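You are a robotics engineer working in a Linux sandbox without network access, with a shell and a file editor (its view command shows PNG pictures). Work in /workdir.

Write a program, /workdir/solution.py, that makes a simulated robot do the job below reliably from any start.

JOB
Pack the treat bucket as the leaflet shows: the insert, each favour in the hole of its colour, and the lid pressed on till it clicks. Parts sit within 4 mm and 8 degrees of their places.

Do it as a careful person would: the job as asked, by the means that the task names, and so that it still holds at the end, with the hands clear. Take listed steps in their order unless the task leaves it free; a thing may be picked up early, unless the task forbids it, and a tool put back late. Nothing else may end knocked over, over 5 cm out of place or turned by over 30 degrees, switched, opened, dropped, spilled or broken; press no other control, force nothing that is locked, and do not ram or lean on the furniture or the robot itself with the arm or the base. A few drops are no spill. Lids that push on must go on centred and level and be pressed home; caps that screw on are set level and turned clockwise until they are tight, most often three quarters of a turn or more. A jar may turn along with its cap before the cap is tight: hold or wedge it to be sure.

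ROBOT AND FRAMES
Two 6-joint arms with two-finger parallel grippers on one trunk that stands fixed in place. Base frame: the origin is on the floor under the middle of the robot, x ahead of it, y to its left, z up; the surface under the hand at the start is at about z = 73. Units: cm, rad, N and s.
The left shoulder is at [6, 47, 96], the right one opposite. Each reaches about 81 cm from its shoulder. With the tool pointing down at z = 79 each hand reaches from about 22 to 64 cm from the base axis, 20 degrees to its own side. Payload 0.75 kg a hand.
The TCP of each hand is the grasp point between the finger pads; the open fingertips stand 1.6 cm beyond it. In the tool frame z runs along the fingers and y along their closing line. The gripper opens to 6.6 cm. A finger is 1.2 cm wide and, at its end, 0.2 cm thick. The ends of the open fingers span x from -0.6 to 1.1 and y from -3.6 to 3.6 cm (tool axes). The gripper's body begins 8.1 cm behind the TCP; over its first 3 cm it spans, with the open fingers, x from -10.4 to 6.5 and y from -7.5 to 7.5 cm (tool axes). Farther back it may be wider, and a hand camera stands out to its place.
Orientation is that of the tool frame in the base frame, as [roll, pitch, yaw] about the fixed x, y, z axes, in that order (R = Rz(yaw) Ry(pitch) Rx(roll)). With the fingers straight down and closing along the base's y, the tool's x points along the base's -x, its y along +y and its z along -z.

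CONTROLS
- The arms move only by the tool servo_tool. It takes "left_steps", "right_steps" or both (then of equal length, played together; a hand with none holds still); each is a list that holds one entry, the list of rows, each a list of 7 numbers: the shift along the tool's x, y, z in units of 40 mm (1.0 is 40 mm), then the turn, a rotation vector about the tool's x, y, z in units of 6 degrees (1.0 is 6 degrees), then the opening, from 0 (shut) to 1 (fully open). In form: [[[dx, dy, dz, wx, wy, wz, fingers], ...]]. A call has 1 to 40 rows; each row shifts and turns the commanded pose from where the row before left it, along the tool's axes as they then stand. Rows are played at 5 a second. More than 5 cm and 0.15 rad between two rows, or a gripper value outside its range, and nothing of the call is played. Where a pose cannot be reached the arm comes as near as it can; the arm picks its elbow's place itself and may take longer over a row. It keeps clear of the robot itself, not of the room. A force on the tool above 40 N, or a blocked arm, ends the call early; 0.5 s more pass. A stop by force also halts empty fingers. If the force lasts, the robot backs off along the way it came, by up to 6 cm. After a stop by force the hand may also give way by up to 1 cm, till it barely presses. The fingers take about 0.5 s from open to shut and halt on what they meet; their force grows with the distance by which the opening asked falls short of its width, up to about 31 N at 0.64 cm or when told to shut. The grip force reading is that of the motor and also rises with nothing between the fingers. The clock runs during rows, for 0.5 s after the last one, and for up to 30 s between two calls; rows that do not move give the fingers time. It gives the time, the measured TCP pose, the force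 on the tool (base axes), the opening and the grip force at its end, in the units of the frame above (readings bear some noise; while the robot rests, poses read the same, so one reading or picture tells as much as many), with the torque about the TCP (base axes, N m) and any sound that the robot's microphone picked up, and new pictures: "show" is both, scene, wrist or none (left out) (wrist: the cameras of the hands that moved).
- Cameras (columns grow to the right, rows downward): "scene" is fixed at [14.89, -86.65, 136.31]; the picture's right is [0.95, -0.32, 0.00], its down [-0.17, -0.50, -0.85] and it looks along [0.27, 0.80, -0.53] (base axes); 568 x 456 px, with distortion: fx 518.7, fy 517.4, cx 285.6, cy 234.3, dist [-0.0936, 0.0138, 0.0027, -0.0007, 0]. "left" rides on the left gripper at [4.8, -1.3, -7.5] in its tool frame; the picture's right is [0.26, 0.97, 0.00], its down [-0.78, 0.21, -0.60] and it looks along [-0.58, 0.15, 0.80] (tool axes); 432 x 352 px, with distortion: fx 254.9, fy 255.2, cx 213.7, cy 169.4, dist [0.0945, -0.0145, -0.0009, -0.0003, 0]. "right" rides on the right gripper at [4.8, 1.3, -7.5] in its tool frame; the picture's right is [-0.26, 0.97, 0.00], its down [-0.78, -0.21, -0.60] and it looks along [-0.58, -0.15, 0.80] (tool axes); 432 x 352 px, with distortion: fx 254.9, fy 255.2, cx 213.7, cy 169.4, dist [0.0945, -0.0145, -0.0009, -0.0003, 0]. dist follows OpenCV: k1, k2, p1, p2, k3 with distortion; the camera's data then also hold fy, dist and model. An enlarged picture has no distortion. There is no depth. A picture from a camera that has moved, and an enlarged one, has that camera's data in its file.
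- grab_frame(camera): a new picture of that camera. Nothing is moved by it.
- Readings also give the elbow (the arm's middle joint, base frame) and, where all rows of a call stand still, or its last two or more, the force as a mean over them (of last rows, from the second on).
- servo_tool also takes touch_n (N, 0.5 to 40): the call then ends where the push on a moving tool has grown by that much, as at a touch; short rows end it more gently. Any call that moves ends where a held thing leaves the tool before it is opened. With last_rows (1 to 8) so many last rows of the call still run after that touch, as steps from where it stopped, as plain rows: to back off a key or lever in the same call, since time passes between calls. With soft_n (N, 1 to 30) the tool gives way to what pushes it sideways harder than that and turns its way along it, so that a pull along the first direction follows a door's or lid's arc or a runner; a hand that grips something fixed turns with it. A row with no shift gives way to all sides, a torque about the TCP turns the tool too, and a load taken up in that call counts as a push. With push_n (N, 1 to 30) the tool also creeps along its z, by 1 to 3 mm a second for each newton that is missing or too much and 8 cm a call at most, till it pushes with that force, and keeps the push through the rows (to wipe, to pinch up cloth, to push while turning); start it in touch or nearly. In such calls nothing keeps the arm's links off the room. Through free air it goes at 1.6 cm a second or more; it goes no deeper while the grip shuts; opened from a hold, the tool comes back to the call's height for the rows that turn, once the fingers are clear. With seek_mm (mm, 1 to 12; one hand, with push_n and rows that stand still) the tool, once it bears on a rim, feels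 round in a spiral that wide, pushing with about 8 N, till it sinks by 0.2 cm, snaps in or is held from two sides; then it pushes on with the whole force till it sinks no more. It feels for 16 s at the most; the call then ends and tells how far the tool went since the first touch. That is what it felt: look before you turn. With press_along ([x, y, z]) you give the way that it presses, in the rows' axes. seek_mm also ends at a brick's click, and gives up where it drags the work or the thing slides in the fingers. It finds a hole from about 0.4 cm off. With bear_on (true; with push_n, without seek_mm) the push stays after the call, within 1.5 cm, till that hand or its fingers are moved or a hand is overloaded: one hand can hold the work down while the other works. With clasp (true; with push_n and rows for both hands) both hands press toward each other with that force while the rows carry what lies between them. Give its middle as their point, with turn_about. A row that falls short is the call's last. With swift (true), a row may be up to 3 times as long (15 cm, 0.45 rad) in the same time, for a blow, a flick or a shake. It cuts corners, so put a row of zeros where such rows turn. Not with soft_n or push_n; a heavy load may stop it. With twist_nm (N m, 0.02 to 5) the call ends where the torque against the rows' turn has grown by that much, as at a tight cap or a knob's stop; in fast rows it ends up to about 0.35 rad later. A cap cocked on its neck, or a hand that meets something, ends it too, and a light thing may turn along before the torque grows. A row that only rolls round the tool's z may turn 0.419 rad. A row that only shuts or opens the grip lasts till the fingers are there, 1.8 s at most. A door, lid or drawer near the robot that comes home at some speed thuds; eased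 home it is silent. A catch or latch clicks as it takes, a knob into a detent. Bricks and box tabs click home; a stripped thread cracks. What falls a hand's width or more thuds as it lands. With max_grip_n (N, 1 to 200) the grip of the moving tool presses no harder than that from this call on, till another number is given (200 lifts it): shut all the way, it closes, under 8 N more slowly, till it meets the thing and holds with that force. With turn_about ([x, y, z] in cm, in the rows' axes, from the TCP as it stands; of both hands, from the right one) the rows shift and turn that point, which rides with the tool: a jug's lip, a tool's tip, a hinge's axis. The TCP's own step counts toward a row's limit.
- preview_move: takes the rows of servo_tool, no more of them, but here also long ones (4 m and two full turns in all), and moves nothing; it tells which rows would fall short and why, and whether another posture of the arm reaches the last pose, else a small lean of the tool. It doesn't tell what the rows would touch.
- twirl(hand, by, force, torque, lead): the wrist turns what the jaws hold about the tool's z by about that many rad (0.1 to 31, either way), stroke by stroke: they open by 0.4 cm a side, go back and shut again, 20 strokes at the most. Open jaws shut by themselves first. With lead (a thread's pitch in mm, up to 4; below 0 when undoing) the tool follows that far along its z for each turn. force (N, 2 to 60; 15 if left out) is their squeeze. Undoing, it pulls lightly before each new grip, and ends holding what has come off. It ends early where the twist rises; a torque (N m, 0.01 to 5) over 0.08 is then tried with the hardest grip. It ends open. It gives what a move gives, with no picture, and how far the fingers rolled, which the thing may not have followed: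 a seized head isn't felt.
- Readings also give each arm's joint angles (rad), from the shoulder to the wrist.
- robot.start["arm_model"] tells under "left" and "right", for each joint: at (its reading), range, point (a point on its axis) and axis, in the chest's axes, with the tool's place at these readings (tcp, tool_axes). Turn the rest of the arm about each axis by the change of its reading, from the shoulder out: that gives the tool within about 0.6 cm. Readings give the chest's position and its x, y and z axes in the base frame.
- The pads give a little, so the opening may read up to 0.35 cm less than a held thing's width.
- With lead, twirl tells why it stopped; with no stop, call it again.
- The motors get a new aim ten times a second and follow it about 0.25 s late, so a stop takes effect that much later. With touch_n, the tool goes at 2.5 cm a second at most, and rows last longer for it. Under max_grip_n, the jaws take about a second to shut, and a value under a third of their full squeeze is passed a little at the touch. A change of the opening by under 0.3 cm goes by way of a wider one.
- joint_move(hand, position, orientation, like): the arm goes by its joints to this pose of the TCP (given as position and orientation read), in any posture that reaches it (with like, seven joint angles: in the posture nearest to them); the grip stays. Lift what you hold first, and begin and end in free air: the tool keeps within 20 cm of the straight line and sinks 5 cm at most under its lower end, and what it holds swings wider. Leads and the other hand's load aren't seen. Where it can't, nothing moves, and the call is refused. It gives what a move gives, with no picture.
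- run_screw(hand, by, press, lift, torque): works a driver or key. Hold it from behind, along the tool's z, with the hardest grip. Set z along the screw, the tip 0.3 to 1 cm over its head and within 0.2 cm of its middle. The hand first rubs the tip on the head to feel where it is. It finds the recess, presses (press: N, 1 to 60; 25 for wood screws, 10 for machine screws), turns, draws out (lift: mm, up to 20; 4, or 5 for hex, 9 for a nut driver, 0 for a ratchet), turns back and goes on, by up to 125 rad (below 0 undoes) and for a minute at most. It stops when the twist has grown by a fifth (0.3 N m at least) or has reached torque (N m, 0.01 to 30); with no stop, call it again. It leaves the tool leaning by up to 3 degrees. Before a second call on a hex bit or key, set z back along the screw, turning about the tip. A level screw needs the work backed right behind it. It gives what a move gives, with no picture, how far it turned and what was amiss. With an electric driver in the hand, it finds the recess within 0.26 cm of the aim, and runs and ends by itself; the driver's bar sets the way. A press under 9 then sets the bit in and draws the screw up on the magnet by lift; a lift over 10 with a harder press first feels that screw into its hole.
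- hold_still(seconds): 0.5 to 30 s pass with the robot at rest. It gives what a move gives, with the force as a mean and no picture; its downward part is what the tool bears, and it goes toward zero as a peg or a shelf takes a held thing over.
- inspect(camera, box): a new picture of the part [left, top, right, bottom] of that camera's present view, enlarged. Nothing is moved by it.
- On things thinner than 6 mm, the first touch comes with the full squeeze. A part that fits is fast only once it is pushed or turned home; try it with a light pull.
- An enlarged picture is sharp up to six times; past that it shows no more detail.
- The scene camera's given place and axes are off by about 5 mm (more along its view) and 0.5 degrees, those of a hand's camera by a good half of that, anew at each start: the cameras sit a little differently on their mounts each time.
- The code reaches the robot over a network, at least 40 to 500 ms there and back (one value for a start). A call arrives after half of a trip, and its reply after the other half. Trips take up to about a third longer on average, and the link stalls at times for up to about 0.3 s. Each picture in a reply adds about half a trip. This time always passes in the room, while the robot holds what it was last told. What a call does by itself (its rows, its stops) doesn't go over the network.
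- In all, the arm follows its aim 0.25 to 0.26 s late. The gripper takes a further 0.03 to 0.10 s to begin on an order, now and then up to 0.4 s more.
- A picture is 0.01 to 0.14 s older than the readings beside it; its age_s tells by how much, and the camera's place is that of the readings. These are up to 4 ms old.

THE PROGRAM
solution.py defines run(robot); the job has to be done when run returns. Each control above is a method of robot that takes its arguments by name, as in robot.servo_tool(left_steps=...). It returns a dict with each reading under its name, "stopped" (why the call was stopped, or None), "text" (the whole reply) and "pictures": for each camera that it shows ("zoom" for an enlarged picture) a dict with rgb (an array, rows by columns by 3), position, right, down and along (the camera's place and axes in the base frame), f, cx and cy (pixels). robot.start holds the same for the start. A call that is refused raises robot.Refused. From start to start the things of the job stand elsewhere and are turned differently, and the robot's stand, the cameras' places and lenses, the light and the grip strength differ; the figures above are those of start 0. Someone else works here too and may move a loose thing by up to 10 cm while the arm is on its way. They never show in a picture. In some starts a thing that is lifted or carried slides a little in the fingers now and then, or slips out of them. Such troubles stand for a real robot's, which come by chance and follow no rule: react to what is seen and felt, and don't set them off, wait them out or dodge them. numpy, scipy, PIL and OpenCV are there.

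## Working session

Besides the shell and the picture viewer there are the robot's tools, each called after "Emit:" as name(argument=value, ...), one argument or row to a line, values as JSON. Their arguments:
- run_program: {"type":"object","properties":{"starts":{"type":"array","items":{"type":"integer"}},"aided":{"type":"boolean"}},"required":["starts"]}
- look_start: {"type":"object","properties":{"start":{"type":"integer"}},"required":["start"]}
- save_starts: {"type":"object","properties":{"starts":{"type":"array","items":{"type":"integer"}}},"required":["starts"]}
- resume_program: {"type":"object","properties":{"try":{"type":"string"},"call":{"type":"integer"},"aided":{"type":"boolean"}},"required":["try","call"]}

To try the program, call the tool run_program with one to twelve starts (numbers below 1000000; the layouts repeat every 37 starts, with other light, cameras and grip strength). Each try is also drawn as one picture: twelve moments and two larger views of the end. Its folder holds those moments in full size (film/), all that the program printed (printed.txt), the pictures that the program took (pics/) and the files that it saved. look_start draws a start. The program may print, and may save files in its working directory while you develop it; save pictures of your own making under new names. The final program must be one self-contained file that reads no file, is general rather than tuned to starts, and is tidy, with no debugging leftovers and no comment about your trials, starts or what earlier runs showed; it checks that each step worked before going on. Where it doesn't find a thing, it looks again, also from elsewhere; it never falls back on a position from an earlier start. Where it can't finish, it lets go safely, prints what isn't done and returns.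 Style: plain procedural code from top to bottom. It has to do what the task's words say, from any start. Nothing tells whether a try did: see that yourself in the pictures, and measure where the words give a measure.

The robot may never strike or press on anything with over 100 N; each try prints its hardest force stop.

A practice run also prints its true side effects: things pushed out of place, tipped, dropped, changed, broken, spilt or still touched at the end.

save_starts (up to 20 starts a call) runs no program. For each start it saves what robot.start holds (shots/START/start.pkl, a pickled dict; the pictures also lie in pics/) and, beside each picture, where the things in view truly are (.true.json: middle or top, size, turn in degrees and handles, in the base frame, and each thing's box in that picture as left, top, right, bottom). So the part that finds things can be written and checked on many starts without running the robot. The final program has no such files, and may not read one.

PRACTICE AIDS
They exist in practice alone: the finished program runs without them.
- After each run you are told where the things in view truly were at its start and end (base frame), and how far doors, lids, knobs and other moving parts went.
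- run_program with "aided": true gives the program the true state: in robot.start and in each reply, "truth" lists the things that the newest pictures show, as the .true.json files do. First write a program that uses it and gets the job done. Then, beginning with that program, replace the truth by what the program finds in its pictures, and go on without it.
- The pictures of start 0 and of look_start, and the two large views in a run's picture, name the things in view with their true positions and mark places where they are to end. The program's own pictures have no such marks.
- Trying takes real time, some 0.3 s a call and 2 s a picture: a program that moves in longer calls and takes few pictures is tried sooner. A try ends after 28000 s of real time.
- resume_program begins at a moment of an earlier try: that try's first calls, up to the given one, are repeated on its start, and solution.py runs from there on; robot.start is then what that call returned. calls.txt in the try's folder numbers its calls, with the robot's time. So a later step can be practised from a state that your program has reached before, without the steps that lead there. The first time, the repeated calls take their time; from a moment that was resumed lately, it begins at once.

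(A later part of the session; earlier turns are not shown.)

```bash
cd /workdir; cat src/10_model.py src/20_motion.py
```

```text
"""Pack the treat bucket: the insert, the five favours, then the lid.

Both arms first calibrate their joints and cameras on the insert. Things are found in the hand cameras' pictures by
colour and measured by fitting their edges. A thing that no single hand can take to its place is set down in between.
Poses are 4 x 4 matrices in the base frame, in cm. A thing's origin is the middle of its foot, with z up its length.
"""
import contextlib
import itertools

import cv2
import numpy as np
from scipy.optimize import least_squares
from scipy.spatial.transform import Rotation

# The arms.
HANDS = ("left", "right")
SIDE = {"left": -1.0, "right": 1.0}
UPPER_ARM, FOREARM, WRIST_TO_TCP, ELBOW_OFFSET = 30.594, 30.0, 20.0, 0.1974
FULL_OPENING = 6.6
STAND = (18.0, 90.0)     # how far ahead and up the arms keep away from the robot's own stand
SAG, FRICTION = np.array([0, -2, -8, 0, 0, 0]) / 1000, np.array([3, 4, 8, 5, 4.5, 4]) / 1000      # per joint, in rad
CAMERA = np.array([4.82, 1.28, -7.47])     # of the right hand, in the tool frame
# Sections of a finger: z, then its range in x, then its range in y beyond half the opening.
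FINGER = np.array([[1.6, -0.3, 0.9, 0.0, 0.2], [0.0, -0.8, 1.3, 0.1, 1.0], [-2.0, -1.7, 1.7, 0.3, 2.0],
                   [-4.5, -2.6, 2.8, 0.45, 2.65], [-7.2, -2.0, 2.0, 0.7, 2.7]])

# Balls (x, y, z, radius) that cover the gripper's body: rail, camera, side mount and wrist.
BODY = np.array([[x, y, -8.6, 1.6] for x in (-1.3, 1.3) for y in np.linspace(-6.3, 6.3, 7)]
                + [[5.1, -1.3, -7.9, 1.4], [5.1, 1.3, -7.9, 1.4], [4.0, 0, -10.5, 2.2], [-9.2, 0, -11.2, 3.3],
                   [-5.5, 0, -11.2, 3.0], [-1.3, 0, -11, 3.6], [0, 0, -15, 3.8], [0, 0, -19, 3.8], [0, 0, -23, 3.8]])

# The kit. Favours are in the leaflet's order; holes are counted anticlockwise round the insert.
FAVOURS = {
    "crayon box": dict(size=(1.65, 3.55, 10.4), round=False, colour="blue", hole=0),
    "sweet tube": dict(size=(2.9, 2.9, 10.8), round=True, colour="yellow", hole=4),
    "bubble tube": dict(size=(2.2, 2.2, 11.4), round=True, colour="purple", hole=3),
    "glow stick": dict(size=(1.6, 1.6, 11.8), round=True, colour="green", hole=2),
    "jelly bean box": dict(size=(2.15, 2.15, 10.8), round=False, colour="red", hole=1),
}
HOLE_CIRCLE, RING_WIDTH, DISC_HEIGHT = 4.61, 0.55, 5.45
RIM_RADIUS, RIM_HEIGHT, FLOOR_RADIUS = 8.7, 14.4, 6.9
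# The upright parts of each thing, as (size, round). The last one is the part to grip.
PARTS = {name: [(favour["size"], favour["round"])] for name, favour in FAVOURS.items()}
PARTS.update(insert=[((14.8, 14.8, DISC_HEIGHT), True), ((2.2, 2.2, 12.0), True)],
             lid=[((18.2, 18.2, 0.9), True), ((2.05, 2.05, 3.7), True)],
             bucket=[((2 * RIM_RADIUS, 2 * RIM_RADIUS, RIM_HEIGHT), True)],
             holder=[((7.0, 28.7, 1.2), False)])
BOARD_Z, BOARD_SIZE, LEAFLET_SIZE = 73.9, (58.0, 86.0, 0.9), (19.3, 42.0, 26.5)
CLEAR_Z = BOARD_Z + RIM_HEIGHT + 2.5     # over everything but the leaflet
BOARD_FROM_HOLDER, LEAFLET_FROM_HOLDER, LEAFLET_LEAN = (-2.5, -27.1), (15.9, -27.1), 0.42
# Hue, its tolerance, and the least saturation.
COLOURS = dict(blue=(219, 18, 0.42), red=(3, 10, 0.5), green=(108, 28, 0.3), purple=(276, 28, 0.28),
               yellow=(48, 10, 0.4), orange=(16, 11, 0.45), wood=(29, 8, 0.4), mat=(208, 35, 0.07))
DISC_COLOUR = np.array([0.238, 0.21, 0.212])
INSERT_FLOOR, BUCKET_FLOOR, LID_OVERLAP = 0.2, 0.9, 0.7

ARM = {}    # per hand: calibration, command and latest readings
POSE = {}   # per thing: where it was last seen or put
WORK = {}   # the robot, its latest reply, and what is packed


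# ---------------------------------------------------------------- geometry

def turn(axis, angle):
    """Rotation about "x", "y" or "z"; an array of angles gives an array of poses."""
    angle = np.asarray(angle, float)
    i, j = {"x": (1, 2), "y": (2, 0), "z": (0, 1)}[axis]
    T = np.tile(np.eye(4), angle.shape + (1, 1))
    T[..., i, i] = T[..., j, j] = np.cos(angle)
    T[..., j, i] = np.sin(angle)
    T[..., i, j] = -np.sin(angle)
    return T


def shift(x=0.0, y=0.0, z=0.0):
    place = np.stack(np.broadcast_arrays(x, y, z), -1)
    T = np.tile(np.eye(4), place.shape[:-1] + (1, 1))
    T[..., :3, 3] = place
    return T


def frame(rotation, place):
    T = np.eye(4)
    T[:3, :3], T[:3, 3] = rotation, place
    return T


def nudge(step):
    """The pose made of a shift and a rotation vector."""
    return frame(Rotation.from_rotvec(step[3:]).as_matrix(), step[:3])


def steps_of(T):
    """The inverse of nudge."""
    return np.concatenate([T[..., :3, 3], Rotation.from_matrix(T[..., :3, :3]).as_rotvec()], -1)


def inv(T):
    return np.linalg.inv(T)


def carry(T, points):
    return points @ np.swapaxes(T[..., :3, :3], -1, -2) + T[..., None, :3, 3]


def yaw_of(T):
    return np.arctan2(T[..., 1, 0], T[..., 0, 0])


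def angle_between(a, b):
    return np.arccos(np.clip(np.sum(a * b, -1), -1, 1))


def circle(radius, z=0.0, n=48):
    a = np.arange(n) * 2 * np.pi / n
    return np.c_[radius * np.cos(a), radius * np.sin(a), np.full(n, z)]


def rectangle(a, b, z=0.0):
    return np.array([[a, -b, z], [a, b, z], [-a, b, z], [-a, -b, z]])


def mesh(*axes):
    return [grid.ravel() for grid in np.meshgrid(*axes, indexing="ij")]


def ramp(value, zero, one):
    return np.clip((value - zero) / (one - zero), 0, 1)


def chain(hand, q):
    """The tool's pose in the shoulder's frame for the six joint angles."""
    s, q = SIDE[hand], np.moveaxis(q, -1, 0)
    return (turn("z", s * q[0]) @ turn("y", q[1] + ELBOW_OFFSET) @ shift(z=UPPER_ARM) @ turn("y", q[2] - ELBOW_OFFSET)
            @ shift(z=FOREARM) @ turn("z", s * q[3]) @ turn("y", q[4]) @ turn("z", s * q[5]) @ shift(z=WRIST_TO_TCP))


def unchain(hand, T):
    """The inverse of chain, with the elbow up and the wrist bent forward."""
    s, wrist = SIDE[hand], T[..., :3, 3] - WRIST_TO_TCP * T[..., :3, 2]
    d = np.minimum(np.linalg.norm(wrist, axis=-1), UPPER_ARM + FOREARM - 1e-3)
    swing = np.arctan2(wrist[..., 1], wrist[..., 0])
    slope = np.arctan2(np.hypot(wrist[..., 0], wrist[..., 1]), wrist[..., 2])
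    upper = slope - np.arccos(np.clip((UPPER_ARM ** 2 + d * d - FOREARM ** 2) / (2 * UPPER_ARM * d), -1, 1))
    lower = slope + np.arccos(np.clip((FOREARM ** 2 + d * d - UPPER_ARM ** 2) / (2 * FOREARM * d), -1, 1))
    W = turn("y", -lower) @ turn("z", -swing) @ T
    return np.stack([s * swing, upper - ELBOW_OFFSET, lower - upper + ELBOW_OFFSET,
                     s * np.arctan2(W[..., 1, 2], W[..., 0, 2]), np.arccos(np.clip(W[..., 2, 2], -1, 1)),
                     s * np.arctan2(W[..., 2, 1], -W[..., 2, 0])], -1)


def forward(hand, q):
    return ARM[hand]["base"] @ chain(hand, q)


def inverse(hand, T):
    return unchain(hand, inv(ARM[hand]["base"]) @ T)


def stretch(hand, T):
    """How far the wrist is from the shoulder."""
    return np.linalg.norm(T[..., :3, 3] - WRIST_TO_TCP * T[..., :3, 2] - ARM[hand]["base"][:3, 3], axis=-1)


def ease(hand, T):
    """How comfortably the arm holds a pose: about the cm to spare, below zero where it cannot."""
    q, d = inverse(hand, T), stretch(hand, T)
    return np.min([UPPER_ARM + FOREARM - 0.7 - d, d - 19, 10 * (1.15 - q[..., 1]), 10 * (2.2 - abs(q[..., 3])),
                   15 * (q[..., 4] - 0.3), 15 * (2.08 - q[..., 4]), 20 * (2.95 - abs(q[..., 5]))], 0)


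def pointing(yaw, lean=0.0):
    """The tool pointing down, leant outward along yaw, with its camera on the inner side."""
    return turn("z", yaw) @ turn("y", np.pi - np.asarray(lean))


def bearing(hand, place):
    return np.arctan2(place[1] - ARM[hand]["shoulder"][1], place[0] - ARM[hand]["shoulder"][0])


# ---------------------------------------------------------------- moving

def read_pose(reply, hand):
    """The tool's pose as read, in the shoulder's frame."""
    return frame(Rotation.from_euler("xyz", reply[hand + "_orientation"]).as_matrix(),
                 reply[hand + "_position"] - ARM[hand]["shoulder"])


def note(reply):
    for hand in HANDS:
        ARM[hand].update(q=unchain(hand, read_pose(reply, hand)), width=reply[hand + "_grip_width"])
    WORK["clicked"] |= any(sound in str(reply.get("heard")) for sound in ("snap", "click"))
    WORK["reply"] = reply
    return reply


def set_up(robot):
    start = robot.start
    POSE.clear()
    WORK.update(robot=robot, packed=[], clicked=False, dice=np.random.default_rng(0))
    for hand in HANDS:
        shoulder = np.add(start["arm_model"][hand]["point"][1], np.round(start["chest position"], 1))
        ARM[hand] = dict(shoulder=shoulder, base=shift(*shoulder), errors=np.zeros(18), balance=np.ones(3),
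                         lens=start["pictures"][hand], opening=FULL_OPENING, holds=None, grasp=None, adrift=True,
                         drift=np.zeros((3, 6)))
        pose, picture = read_pose(start, hand), start["pictures"][hand]
        axes = Rotation.from_matrix(np.stack([picture["right"], picture["down"], picture["along"]], 1)).as_matrix()
        ARM[hand].update(command=pose, mount=frame(pose[:3, :3].T @ axes, CAMERA * [1, SIDE[hand], 1]))
    note(start)


def lag(hand, way, q):
    """How far the command has to be ahead of each joint to move it one way (1 or -1), or to leave it unstrained (0).
    At the shoulder that grows with the leverage of the arm's weight."""
    leverage = np.sin(q[1] + ELBOW_OFFSET) + 0.6 * np.sin(q[1] + q[2])
    way = np.broadcast_to(way, 6).astype(int)
    return (SAG + FRICTION * way + ARM[hand]["drift"][way, np.arange(6)]
            + leverage * (0.009 * way - 0.014) * np.eye(6)[1])


def take_over(hand):
    """Command the pose that is read, so that the rows after it start from a known pose."""
    arm, robot = ARM[hand], WORK["robot"]
    arm["drift"] -= arm["drift"][0]
    pose = chain(hand, arm["q"] + lag(hand, 0, arm["q"]))
    with contextlib.suppress(robot.Refused):
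        note(robot.joint_move(hand=hand, position=(pose[:3, 3] + arm["shoulder"]).tolist(),
                              orientation=Rotation.from_matrix(pose[:3, :3]).as_euler("xyz").tolist(),
                              like=np.insert(arm["q"], 2, 0).tolist()))
        arm.update(command=pose, adrift=False)


def joints(hand):
    return ARM[hand]["q"] + ARM[hand]["errors"][:6]


def tool(hand):
    """Where the tool truly is: the readings with the calibration applied."""
    return forward(hand, joints(hand))


def play(hand, poses, openings=None, **options):
    """Send the commanded pose through these poses, one row each. Tells whether it went all the way."""
    arm, rows = ARM[hand], []
    for i, pose in enumerate(poses):
        if openings is not None:
            arm["opening"] = openings[i]
        parts = steps_of(inv(arm["command"]) @ pose)
        n = int(max(np.linalg.norm(parts[:3]) / 4.8, np.linalg.norm(parts[3:]) / 0.145)) + 1
        for k in range(n, 0, -1):
            step = steps_of(inv(arm["command"]) @ pose) / k
            rows.append([*(step[:3] / 4).tolist(), *(np.degrees(step[3:]) / 6).tolist(),
                         float(np.clip(arm["opening"] / FULL_OPENING, 0, 1))])
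            arm["command"] = arm["command"] @ nudge(step)
    for i in range(0, len(rows), 40):
        reply = note(WORK["robot"].servo_tool(**{hand + "_steps": [rows[i:i + 40]]}, **options))
        if reply["stopped"] or "out of reach" in reply["text"]:
            arm.update(command=read_pose(reply, hand), adrift=True)
            return False
    return True


def follow(hand, path, **options):
    """Go through true joint angles. Friction makes each joint lag in the way it moves, so the command leads by that.
    Tells whether it went all the way, and the way that each joint went last."""
    arm = ARM[hand]
    lead = unchain(hand, arm["command"]) - arm["q"]
    last, way, commands = joints(hand), np.zeros(6), []
    for q in path:
        moves = abs(q - last) > 0.002
        way = np.where(moves, np.sign(q - last), way)
        last = np.where(moves | (way * (q - last) > 0), q, last)
        lead = np.where(way != 0, lag(hand, way, q), lead)
        commands.append(last - arm["errors"][:6] + lead)
    return play(hand, list(chain(hand, np.array(commands))), **options), way


def learn_lag(hand, way):
    arm = ARM[hand]
    surprise = np.clip(unchain(hand, arm["command"]) - arm["q"] - lag(hand, way, arm["q"]), -0.012, 0.012)
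    arm["drift"] += abs(way) * surprise * (0.45 + 0.15 * np.outer([0, 1, -1], way))


def glide(hand, goal, step=1.0, free=True, **options):
    """Move the tool in a straight line, by step cm a row. Tells whether it went all the way."""
    start = tool(hand)
    parts = steps_of(inv(start) @ goal)
    n = int(max(np.linalg.norm(parts[:3]) / step, np.linalg.norm(parts[3:]) / 0.05)) + 1
    arrived, way = follow(hand, inverse(hand, np.array([start @ nudge(parts * k / n) for k in range(1, n + 1)])), **options)
    if free and arrived:
        learn_lag(hand, way)
    return arrived


def inch(hand, change, rows=1, **options):
    """Turn the joints by a little. One that turns back first takes up most of its play. Tells whether that ran."""
    arm = ARM[hand]
    lead = unchain(hand, arm["command"]) - arm["q"]
    way = np.sign(change) * (abs(change) > 0.0004)
    least = (lag(hand, 0, arm["q"]) + lag(hand, way, arm["q"])) / 2
    lead = np.where(way * (lead - least) < 0, least, lead)
    path = arm["q"] + lead + np.outer(np.arange(1, rows + 1) / rows, change * abs(way))
    return play(hand, list(chain(hand, path)), **options)


def settle(hand, goal, tolerance):
    """Bring the lowest point of the tool or its load to where the goal pose has it. The joints stick and slip, so the
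    tolerance widens from step to step. Tells whether it came near."""
    tip = lowest_point(hand)[None]
    for within in np.linspace(tolerance, 0.5, 7):
        if np.linalg.norm(carry(goal, tip) - carry(tool(hand), tip)) < within:
            return True
        if not inch(hand, inverse(hand, goal) - joints(hand)):
            break
    return False


def lowest_point(hand):
    """The fingertips or the foot of what they hold, in the tool frame."""
    return ARM[hand]["grasp"][:3, 3] if ARM[hand]["holds"] else np.array([0, 0, FINGER[0, 0]])


def set_opening(hand, opening, step=7.0):
    """Open or shut the fingers by step cm a row, the tool standing still."""
    arm = ARM[hand]
    n = int(abs(opening - arm["width"]) / step) + 1
    return play(hand, [arm["command"]] * n, np.linspace(arm["width"], opening, n + 1)[1:])


def finger_corners(opening):
    """The corners of both fingers in the tool frame."""
    return np.array([[[x, side * (opening / 2 + y), z] for z, *span in FINGER for x in span[:2] for y in span[2:]]
                     for side in (1, -1)])
```

```bash
cd /workdir; cat src/30_vision.py src/35_find.py
```

```text
# ---------------------------------------------------------------- pictures

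def section(size, is_round, grow=0.0):
    """The outline of a part seen along its length, anticlockwise."""
    a, b = size[0] / 2 + grow, size[1] / 2 + grow
    if is_round:
        return circle(a, n=36 if a < 5 else 120)
    corners = rectangle(a, b)
    return np.linspace(corners, np.roll(corners, -1, 0), 9, endpoint=False, axis=1).reshape(-1, 3)


def hole_of(name):
    """A favour's hole in the insert's frame."""
    return turn("z", FAVOURS[name]["hole"] * 2 * np.pi / 5) @ shift(HOLE_CIRCLE, 0, DISC_HEIGHT)


def skin(name):
    """Points all over the sides of a thing, and over its underside if that is wide."""
    sides = [section(size, is_round)[::3] + [0, 0, z] for size, is_round in PARTS[name]
             for z in np.linspace(0, size[2], int(size[2] / 1.8) + 2)]
    return np.vstack(sides + [circle(radius, n=24) for radius in np.arange(2, PARTS[name][0][0][0] / 2 - 1, 1.5)])


def lens_pose(hand, q, errors):
    """A camera's pose for joint readings and errors of the joints, the camera's mount and the arm's base."""
    return (shift(*ARM[hand]["shoulder"]) @ nudge(errors[12:]) @ chain(hand, q + errors[:6])
            @ ARM[hand]["mount"] @ nudge(errors[6:12]))


def eye(shot):
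    """Where the camera truly was for a picture."""
    return lens_pose(shot["hand"], shot["q"], ARM[shot["hand"]]["errors"])


def pixels(lens, points):
    """Where points given in a camera's frame fall in its picture."""
    return points[..., :2] / np.maximum(points[..., 2:], 0.1) * lens["f"] + [lens["cx"], lens["cy"]]


def look(hand, points=None, near=None):
    """Take a picture with a hand's camera, enlarged on these points if any are given. near names a thing that is
    known to be in it."""
    arm = ARM[hand]
    full = np.array(arm["lens"]["rgb"].shape[1::-1])
    low, high = np.zeros(2), full
    if points is not None:
        spots = np.clip(pixels(arm["lens"], carry(inv(lens_pose(hand, arm["q"], arm["errors"])), points)), 0, full)
        half = np.clip(np.max((spots.max(0) - spots.min(0) + 24) / full), 0.2, 1) * full / 2
        middle = np.clip((spots.max(0) + spots.min(0)) / 2, half, full - half)
        low, high = middle - half, middle + half
    picture = WORK["robot"].inspect(camera=hand, box=[int(v) for v in (*low, *high)])["pictures"]["zoom"]
    held = {arm["holds"]: tool(hand) @ arm["grasp"]} if arm["holds"] else {}
    return dict(hand=hand, q=arm["q"], width=arm["width"], held=held, near=near or arm["holds"], maps={},
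                **{key: picture[key] for key in ("rgb", "f", "cx", "cy")})


def layer(shot, kind):
    """A map of a picture: its "rgb", where it is "open" to view, or how well it shows a colour."""
    maps, balance = shot["maps"], ARM[shot["hand"]]["balance"]
    if kind in maps:
        return maps[kind]
    if kind == "rgb":
        made = cv2.GaussianBlur(shot["rgb"].astype(np.float32), (0, 0), 0.7) * np.float32(balance / 255)
    elif kind == "hsv":
        made = cv2.split(cv2.cvtColor(layer(shot, "rgb"), cv2.COLOR_RGB2HSV))
    elif kind == "open":
        made = np.ones(shot["rgb"].shape[:2], np.float32)
        to_camera = inv(ARM[shot["hand"]]["mount"] @ nudge(ARM[shot["hand"]]["errors"][6:12]))
        for finger in finger_corners(shot["width"]):
            cv2.fillConvexPoly(made, cv2.convexHull(pixels(shot, carry(to_camera, finger)).astype(np.int32)), 0)
    elif kind == "white":
        _, saturation, value = layer(shot, "hsv")
        made = ramp(saturation, 0.38, 0.26) * ramp(value, 0.3, 0.42) * (1 - layer(shot, "mat"))
    else:
        hue, saturation, value = layer(shot, "hsv")
        middle, width, least = COLOURS[kind]
        made = (ramp(abs((hue - middle + 180) % 360 - 180), 1.3 * width, 0.9 * width)
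                * ramp(saturation, 0.7 * least, least) * ramp(value, 0.07, 0.13))
    maps[kind] = made
    return made


def sample(shot, kind, spots):
    """A map's values at pixels; zero outside the picture."""
    image = layer(shot, kind)
    flat = np.resize(spots.astype(np.float32), (spots.size // 2048 + 1, 1024, 2))
    values = cv2.remap(image, flat, None, cv2.INTER_LINEAR).reshape(-1, *image.shape[2:])
    return values[:spots.size // 2].reshape(spots.shape[:-1] + image.shape[2:])


# ---------------------------------------------------------------- measuring by edges

def sides_of(polygon):
    """The middle, the direction and the outward normal of each side."""
    along = np.roll(polygon, -1, 0) - polygon
    way = along / np.linalg.norm(along, axis=1, keepdims=True)
    return polygon + along / 2, way, np.cross(way, [0, 0, 1])


def prism_edges(size, is_round, viewpoint, bottom=0.0, stripes=()):
    """The silhouette of an upright part, and the borders of its white stripes."""
    up, rounding = np.array([0.0, 0.0, 1.0]), 0.05 if is_round else 0.0
    polygon = section(size, is_round)
    middles, way, out = sides_of(polygon)
    sight = viewpoint - middles
    before = np.sum(sight * out, 1)
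    facing = before / np.linalg.norm(sight[:, :2], axis=1) * (before.max() > 0.7)     # end on, no side shows
    edges = []
    for z, sign in ((bottom, -1), (size[2], 1)):
        rim = (facing > 0) != (sign * (viewpoint[2] - z) > 0)
        edges.append(((middles + z * up - rounding * (out + sign * up))[rim], way[rim], out[rim] + sign * up))
    heights = np.arange(bottom + 0.4, size[2] - (1.6 if is_round and stripes else 0.2), 0.4)[:, None] * up
    for i in np.flatnonzero((facing > 0) != np.roll(facing > 0, 1)):
        edges.append((polygon[i] + heights, up + 0 * heights, out[i] + out[i - 1] + 0 * heights))
    front = (facing > 0.3) & (abs(out[:, 1]) * size[1] < 1.1 * size[0])     # narrow faces are plain
    for low, high in stripes:
        edges += [(middles[front] + z * up, way[front], sign * up + 0 * way[front]) for z, sign in ((low, 1), (high, -1))]
    return [np.vstack(column) for column in zip(*edges)]


def outline(name, viewpoint):
    """A thing's edges in its own frame: lists of the colour inside, points, directions and outward directions."""
    if name == "insert":
        rings = [(favour["colour"], *sides_of(carry(hole_of(other), section(*PARTS[other][0], RING_WIDTH))))
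                 for other, favour in FAVOURS.items()]
        return rings + [("wood", *prism_edges(*PARTS[name][1], viewpoint, bottom=DISC_HEIGHT))]
    if name == "bucket":
        return [("white", *sides_of(circle(RIM_RADIUS, RIM_HEIGHT - 0.15, 120)))]
    if name == "lid":
        ring, knob = PARTS["lid"]
        middles, way, out = sides_of(circle(ring[0][0] / 2 - 0.65, ring[0][2], 60))
        return [("orange", *prism_edges(*ring, viewpoint)), ("orange", middles, way, -out),
                ("green", *prism_edges(*knob, viewpoint, bottom=ring[0][2]))]
    size, is_round = PARTS[name][0]
    if name == "holder":
        return [("wood", *prism_edges(size, is_round, viewpoint))]
    label = (0.4, size[2] - 1.6) if is_round else (0.0, size[2])
    stripes = np.interp([[0.099, 0.144], [0.877, 0.902]], [0, 1], label).tolist()
    return [(FAVOURS[name]["colour"], *prism_edges(size, is_round, viewpoint, stripes=stripes))]


def unhidden(name, points, viewpoint, things):
    """Which of these points on a thing the other things leave in sight. The bucket's thin wall counts as thicker."""
    ways = viewpoint - points
    ways /= np.linalg.norm(ways, axis=1, keepdims=True)
    rays = points[:, None] + np.arange(0.3, 27, 0.7)[:, None] * ways[:, None]
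    gaps = [gap_to_thing(rays, other, pose, slice(other == name, None)) - 0.15 * (other == "bucket")
            for other, pose in things.items() if other != "lid" and (other != name or name == "insert")]
    return np.min([np.ones(rays.shape[:2]), *gaps], (0, 2)) > 0


def edge_planes(name, shot, camera, pose, reach):
    """Look for a thing's edges within reach cm. Gives, per edge point in view, the point, the plane through the
    camera in which the picture has it, and whether it was found there."""
    to_camera, columns = inv(camera) @ pose, []
    for colour, points, way, out in outline(name, inv(to_camera)[:3, 3]):
        rays = carry(to_camera, points)
        normals = np.cross(rays, way @ to_camera[:3, :3].T)
        normals *= np.sign(np.sum(normals * (out @ to_camera[:3, :3].T), 1, keepdims=True))
        across = normals[:, :2] / np.maximum(np.linalg.norm(normals[:, :2], axis=1, keepdims=True), 1e-9)
        spots = pixels(shot, rays)
        shown = sample(shot, "open", spots[:, None] + [[-4], [4]] * across[:, None]).min(1) > 0.9
        shown[shown] = unhidden(name, carry(pose, points[shown]), camera[:3, 3], {**POSE, **shot["held"], name: pose})
        if not shown.any():
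            continue
        points, across, spots = points[shown], across[shown], spots[shown]
        span = int(np.clip(reach * shot["f"] / np.median(rays[shown, 2]), 2, 60))
        offsets = np.arange(-span - 3, span + 4)
        line = spots[:, None] + offsets[:, None] * across[:, None]
        rgb, inside = np.sqrt(sample(shot, "rgb", line)), sample(shot, colour, line)
        if name == shot["near"] and name in FAVOURS:      # where it is seen at a slant, its gloss hides its colour
            inside = np.maximum(inside, 0.3)
        steps = np.linalg.norm(rgb[:, 2:] - rgb[:, :-2], axis=2)
        peaks = (steps[:, 2:-2] >= steps[:, 1:-3]) & (steps[:, 2:-2] > steps[:, 3:-1])
        merit = peaks * np.minimum(steps[:, 2:-2], 0.15) * np.maximum(inside[:, :-6], inside[:, 1:-5]) * (1 - 0.7 * inside[:, 6:])
        k, i = np.argmax(merit * (1 - 0.5 * abs(offsets[3:-3]) / span), 1), np.arange(len(points))
        a, b, c = steps[i, k + 1], steps[i, k + 2], steps[i, k + 3]
        edge = spots + (offsets[k + 3] + np.clip(0.5 * (a - c) / np.minimum(a - 2 * b + c, -1e-6), -1, 1))[:, None] * across
        planes = np.c_[across, -np.sum(across * (edge - [shot["cx"], shot["cy"]]), 1) / shot["f"]]
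        planes = (planes / np.linalg.norm(planes, axis=1, keepdims=True)) @ camera[:3, :3].T
        columns.append((points, np.c_[planes, -planes @ camera[:3, 3]], merit[i, k] > 0.015))
    return [np.concatenate(column) for column in zip(*columns)] or [np.zeros((0, 3)), np.zeros((0, 4)), np.zeros(0, bool)]


def fit(name, shots, guess, spread, reach=0.8):
    """Refine a pose on the edges in some pictures. spread tells how far each of its six steps may be off the guess.
    Gives the pose, the share of the edges in view that bear it out, and the uncertainty of the six steps."""
    pose, cameras, prior = guess, [eye(shot) for shot in shots], np.diag(1 / np.square(spread))
    coarse = max(np.linalg.norm(guess[:3, 3] - camera[:3, 3]) / shot["f"] for camera, shot in zip(cameras, shots))
    for within in np.maximum(reach * np.array([1, 0.8, 0.6, 0.4, 0.25, 0.15]), max(0.15, 2 * coarse)):
        points, planes, found = [np.concatenate(column) for column in zip(
            *[edge_planes(name, shot, camera, pose, within) for camera, shot in zip(cameras, shots)])]
        for _ in range(5):
            miss = np.sum(planes[:, :3] * carry(pose, points), 1) + planes[:, 3]
            normals = planes[:, :3] @ pose[:3, :3]
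            slopes = np.c_[normals, np.cross(points, normals)]
            weighted = slopes.T * found / (1 + (miss / (within / 4)) ** 2) ** 2 / (within / 4) ** 2
            doubt = np.linalg.inv(weighted @ slopes + prior)
            pose = pose @ nudge(-doubt @ (weighted @ miss + prior @ steps_of(inv(guess) @ pose)))
    support = np.sum(found & (abs(miss) < max(0.06, coarse))) / max(len(found), 40)
    return pose, support, np.sqrt(np.diag(doubt))


# ---------------------------------------------------------------- finding things

def probes(name):
    """Where a thing shows which colour (weight above zero) or does not: lists of colour, weight and points."""
    if name == "insert":
        return [(favour["colour"], 0.2, carry(hole_of(other), section(*PARTS[other][0], RING_WIDTH / 2)[::3]))
                for other, favour in FAVOURS.items()]
    if name == "bucket":
        return [("white", 1, circle(RIM_RADIUS - 0.6, RIM_HEIGHT, 24)), ("white", -0.9, circle(RIM_RADIUS + 0.8, RIM_HEIGHT, 24)),
                ("orange", 0.6, circle(RIM_RADIUS - 0.7, RIM_HEIGHT - 4, 12))]
    size, is_round = PARTS[name][0]
    if name == "lid":
        return [("orange", 0.7, circle(size[0] / 2 - 0.3, size[2], 24)), ("orange", -0.7, circle(size[0] / 2 - 2, size[2], 12)),
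                ("mat", 0.15, circle(size[0] / 2 + 2, 0, 12)), ("green", 0.15, circle(0.3, 2.5, 3))]
    if name == "holder":
        return [("wood", 1, section(size, False, -0.7) + [0, 0, size[2]]), ("wood", -1, section(size, False, 1.2))]
    colour, radius = FAVOURS[name]["colour"], size[0] / 2
    core = np.vstack([circle(0.5 * radius, z, 3) for z in np.linspace(0.6, size[2] - 0.3, 8)])
    around = np.vstack([circle(size[1] / 2 + 1.5, z, 6) for z in np.linspace(-1, size[2] + 1, 4)])
    return [(colour, 1.3, core), (colour, -0.8, around)]


def likeness(shots, pattern, places, turned):
    """How well the pictures show a pattern of probes, turned one way, at each of these places."""
    total = np.zeros(len(places))
    for colour, weight, points in pattern:
        points, shown, hits = places[:, None] + carry(turned, points), 0, 0
        for shot in shots:
            spots = pixels(shot, carry(inv(eye(shot)), points))
            in_view = sample(shot, "open", spots)
            shown, hits = shown + in_view.mean(1), hits + (in_view * sample(shot, colour, spots)).mean(1)
        total += weight * hits / np.maximum(shown, 0.8)
    return total


def search(name, shots, places, turns):
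    """The likeliest poses among all these places and turns, as (likeness, pose)."""
    pattern, found = probes(name), []
    first = [(pattern[0][0], 1, pattern[0][2][::7])]
    for turned in turns:
        kept = places[np.argsort(-likeness(shots, first, places, turned))[:1200]]
        scores = likeness(shots, pattern, kept, turned)
        found += [(scores[i], shift(*kept[i]) @ turned) for i in np.argsort(-scores)[:150]]
    return found


def ring_pairs(shot):
    """Poses of the insert that put two of its rings on two patches of their colours, as (likeness, pose)."""
    camera, patches, found = eye(shot), [], []
    drop = BOARD_Z + DISC_HEIGHT - camera[2, 3]
    for name, favour in FAVOURS.items():
        mask = (layer(shot, favour["colour"]) > 0.4).astype(np.uint8)
        for x, y, w, h, area in cv2.connectedComponentsWithStats(mask)[2][1:]:
            ray = camera[:3, :3] @ [(x + w / 2 - shot["cx"]) / shot["f"], (y + h / 2 - shot["cy"]) / shot["f"], 1]
            if area > 15 and 1.5 < max(w, h) / shot["f"] * drop / ray[2] < 7:
                patches.append((complex(*hole_of(name)[:2, 3]), complex(*ray[:2]) * drop / ray[2]))
    for (a, p), (b, q) in itertools.combinations(patches, 2):
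        if a != b and 0.78 < abs((q - p) / (b - a)) < 1.25:
            scale, yaw = abs((q - p) / (b - a)), np.angle((q - p) / (b - a))
            middle = p / scale - a * np.exp(1j * yaw)
            place = camera[:3, 3] + [middle.real, middle.imag, drop / scale - DISC_HEIGHT]
            found.append((likeness([shot], probes("insert"), place[None], turn("z", yaw))[0], shift(*place) @ turn("z", yaw)))
    return found


def stands(pose):
    return pose[2, 2] > 0.97


def leeway(name, pose, slack=1.5):
    """How far a thing at rest may be from a guess of its pose: by slack sideways, but little in height and tilt."""
    upward = abs(pose[2, :3]) > 0.7
    spread = np.r_[np.where(upward, 0.25 if stands(pose) else 0.6, slack), np.where(upward, 0.3, 0.015 if stands(pose) else 0.06)]
    return spread * [1, 1, 1, 1, 1, 0.01 if PARTS[name][0][1] and name != "insert" else 1]


def variants(name, pose):
    """The turns and flips of a thing that look much alike from afar."""
    size, is_round = PARTS[name][0]
    if name == "insert" and name in WORK["packed"]:
        return list(pose @ turn("z", np.arange(36) * np.pi / 18))
    if name not in FAVOURS or (is_round and stands(pose)):
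        return [pose]
    if stands(pose):
        return list(pose @ turn("z", np.arange(6) * np.pi / (12 if size[0] == size[1] else 6)))
    ends = [pose, pose @ shift(z=size[2]) @ turn("x", np.pi)]
    return ends + [end @ turn("z", np.pi / 2) for end in ends if size[0] != size[1]]


def best_fit(name, shots, guesses, spread=None):
    """Fit the likeliest distinct guesses. Gives the pose with the most support, and that support."""
    tried, results = [], [(None, 0.0)]
    for score, pose in sorted(guesses, key=lambda guess: -guess[0]):
        ends = carry(pose, np.array([[0, 0, 0], [3, 0, 10]]))
        if score < 0.25 or len(tried) == 4 or max(support for _, support in results) > 0.8:
            break
        if all(np.abs(ends - other).max() > 1.2 for other in tried):
            tried.append(ends)
            results += [fit(name, shots, guess, leeway(name, guess) if spread is None else spread, 1.0)[:2]
                        for guess in variants(name, pose)]
    return max(results, key=lambda result: result[1])


def table_places(margin=0.0):
    """A grid of places all over the board and up to margin beyond its ends; until it is found, all over the table."""
    x, y = mesh(np.arange(14, 76, 0.6), np.arange(-64, 60, 0.6))
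    places = np.c_[x, y, np.full(len(x), BOARD_Z)]
    if "holder" not in POSE:
        return places
    on_board = abs(carry(inv(POSE["holder"] @ shift(*BOARD_FROM_HOLDER)), places)[:, :2])
    return places[np.all(on_board < np.divide(BOARD_SIZE[:2], 2) + [0, margin], 1) & (gap_to_room(places + [0, 0, 4]) > 0)]


def apart(places, place):
    """The distance of places from another one, seen from above."""
    return np.linalg.norm((places - place)[..., :2], axis=-1)


def locate(name, shots, places=None, least=0.4):
    """Search pictures for a thing, standing or else lying, at some places. Gives its pose, or None if it has less
    support than least."""
    size = PARTS[name][0][0]
    if name == "insert":
        pose, support = best_fit(name, shots, sum(map(ring_pairs, shots), []), [1.5, 1.5, 3, 0.1, 0.1, 0.2])
    elif name == "holder":
        pose, support = best_fit(name, shots, search(name, shots, places[::2], turn("z", np.arange(-0.48, 0.5, 0.06))))
    else:
        pose, support = best_fit(name, shots, search(name, shots, places, [np.eye(4)]))
    if name in FAVOURS and support < 0.7:
        lying = turn("z", np.arange(16) * np.pi / 16) @ turn("y", np.pi / 2) @ shift(z=-size[2] / 2)
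        other = best_fit(name, shots, search(name, shots, places + [0, 0, size[0] / 2 - 0.4], lying))
        pose, support = max((pose, support), other, key=lambda result: result[1])
    dbg('locate', name, None if pose is None else pose[:3, 3], None if pose is None else pose[:3, 2], float(support))
    return pose if support > least else None


# ---------------------------------------------------------------- calibrating

def balance_colours(shot, pose):
    """Set a camera's white balance by the insert's dark disc."""
    spots = pixels(shot, carry(inv(eye(shot)) @ pose, circle(7.0, DISC_HEIGHT)))
    gains = DISC_COLOUR / np.median(sample(shot, "rgb", spots)[sample(shot, "open", spots) > 0.9], 0)
    ARM[shot["hand"]]["balance"] *= (gains / gains.mean()) ** 0.5


def calibrate(sightings):
    """Fit both arms' errors and the insert's place to its sightings: (hand, joint readings, the insert in the camera's
    frame, its uncertainty). Tells whether they agree, as they do unless the insert has been moved in between."""
    hands, angles, seen, doubts = (np.array(column) for column in zip(*sightings))
    doubts = np.hypot(doubts, [0.02, 0.02, 0.03, 0.001, 0.001, 0.001])
    usual = np.tile([0.01, 0.005, 0.007, 0.04, 0.04, 0.04, 0.2, 0.2, 0.35, 0.004, 0.004, 0.004,
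                     0.6, 0.6, 0.6, 0.005, 0.005, 0.005], 2)

    def residuals(x):
        cameras = np.zeros_like(seen)
        for hand, errors in zip(HANDS, x[:36].reshape(2, 18)):
            cameras[hands == hand] = lens_pose(hand, angles[hands == hand], errors)
        misfits = steps_of(inv(shift(*x[36:38], BOARD_Z) @ turn("z", x[38])) @ cameras @ seen) / doubts
        return np.r_[np.ravel(misfits / (1 + np.mean(misfits ** 2, 1, keepdims=True) / 9) ** 0.25), x[:36] / usual]

    x = np.r_[ARM["left"]["errors"], ARM["right"]["errors"], POSE["insert"][:2, 3], yaw_of(POSE["insert"])]
    result = least_squares(residuals, x, x_scale="jac", max_nfev=20)
    dbg('calib', hands[-1], np.sqrt(np.mean(result.fun[:-36].reshape(-1, 6) ** 2, 1)), float(abs(result.fun[-36:]).max()), float(np.sum(result.fun[-36:] ** 2)), result.x[36:])
    if np.mean(result.fun[:-36].reshape(-1, 6) ** 2, 1).max() > 16 or abs(result.fun[-36:]).max() > 5:
        return False
    for hand, errors in zip(HANDS, result.x[:36].reshape(2, 18)):
        ARM[hand].update(errors=errors, base=shift(*ARM[hand]["shoulder"]) @ nudge(errors[12:]))
    POSE["insert"] = shift(*result.x[36:38], BOARD_Z) @ turn("z", result.x[38])
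    return True
```

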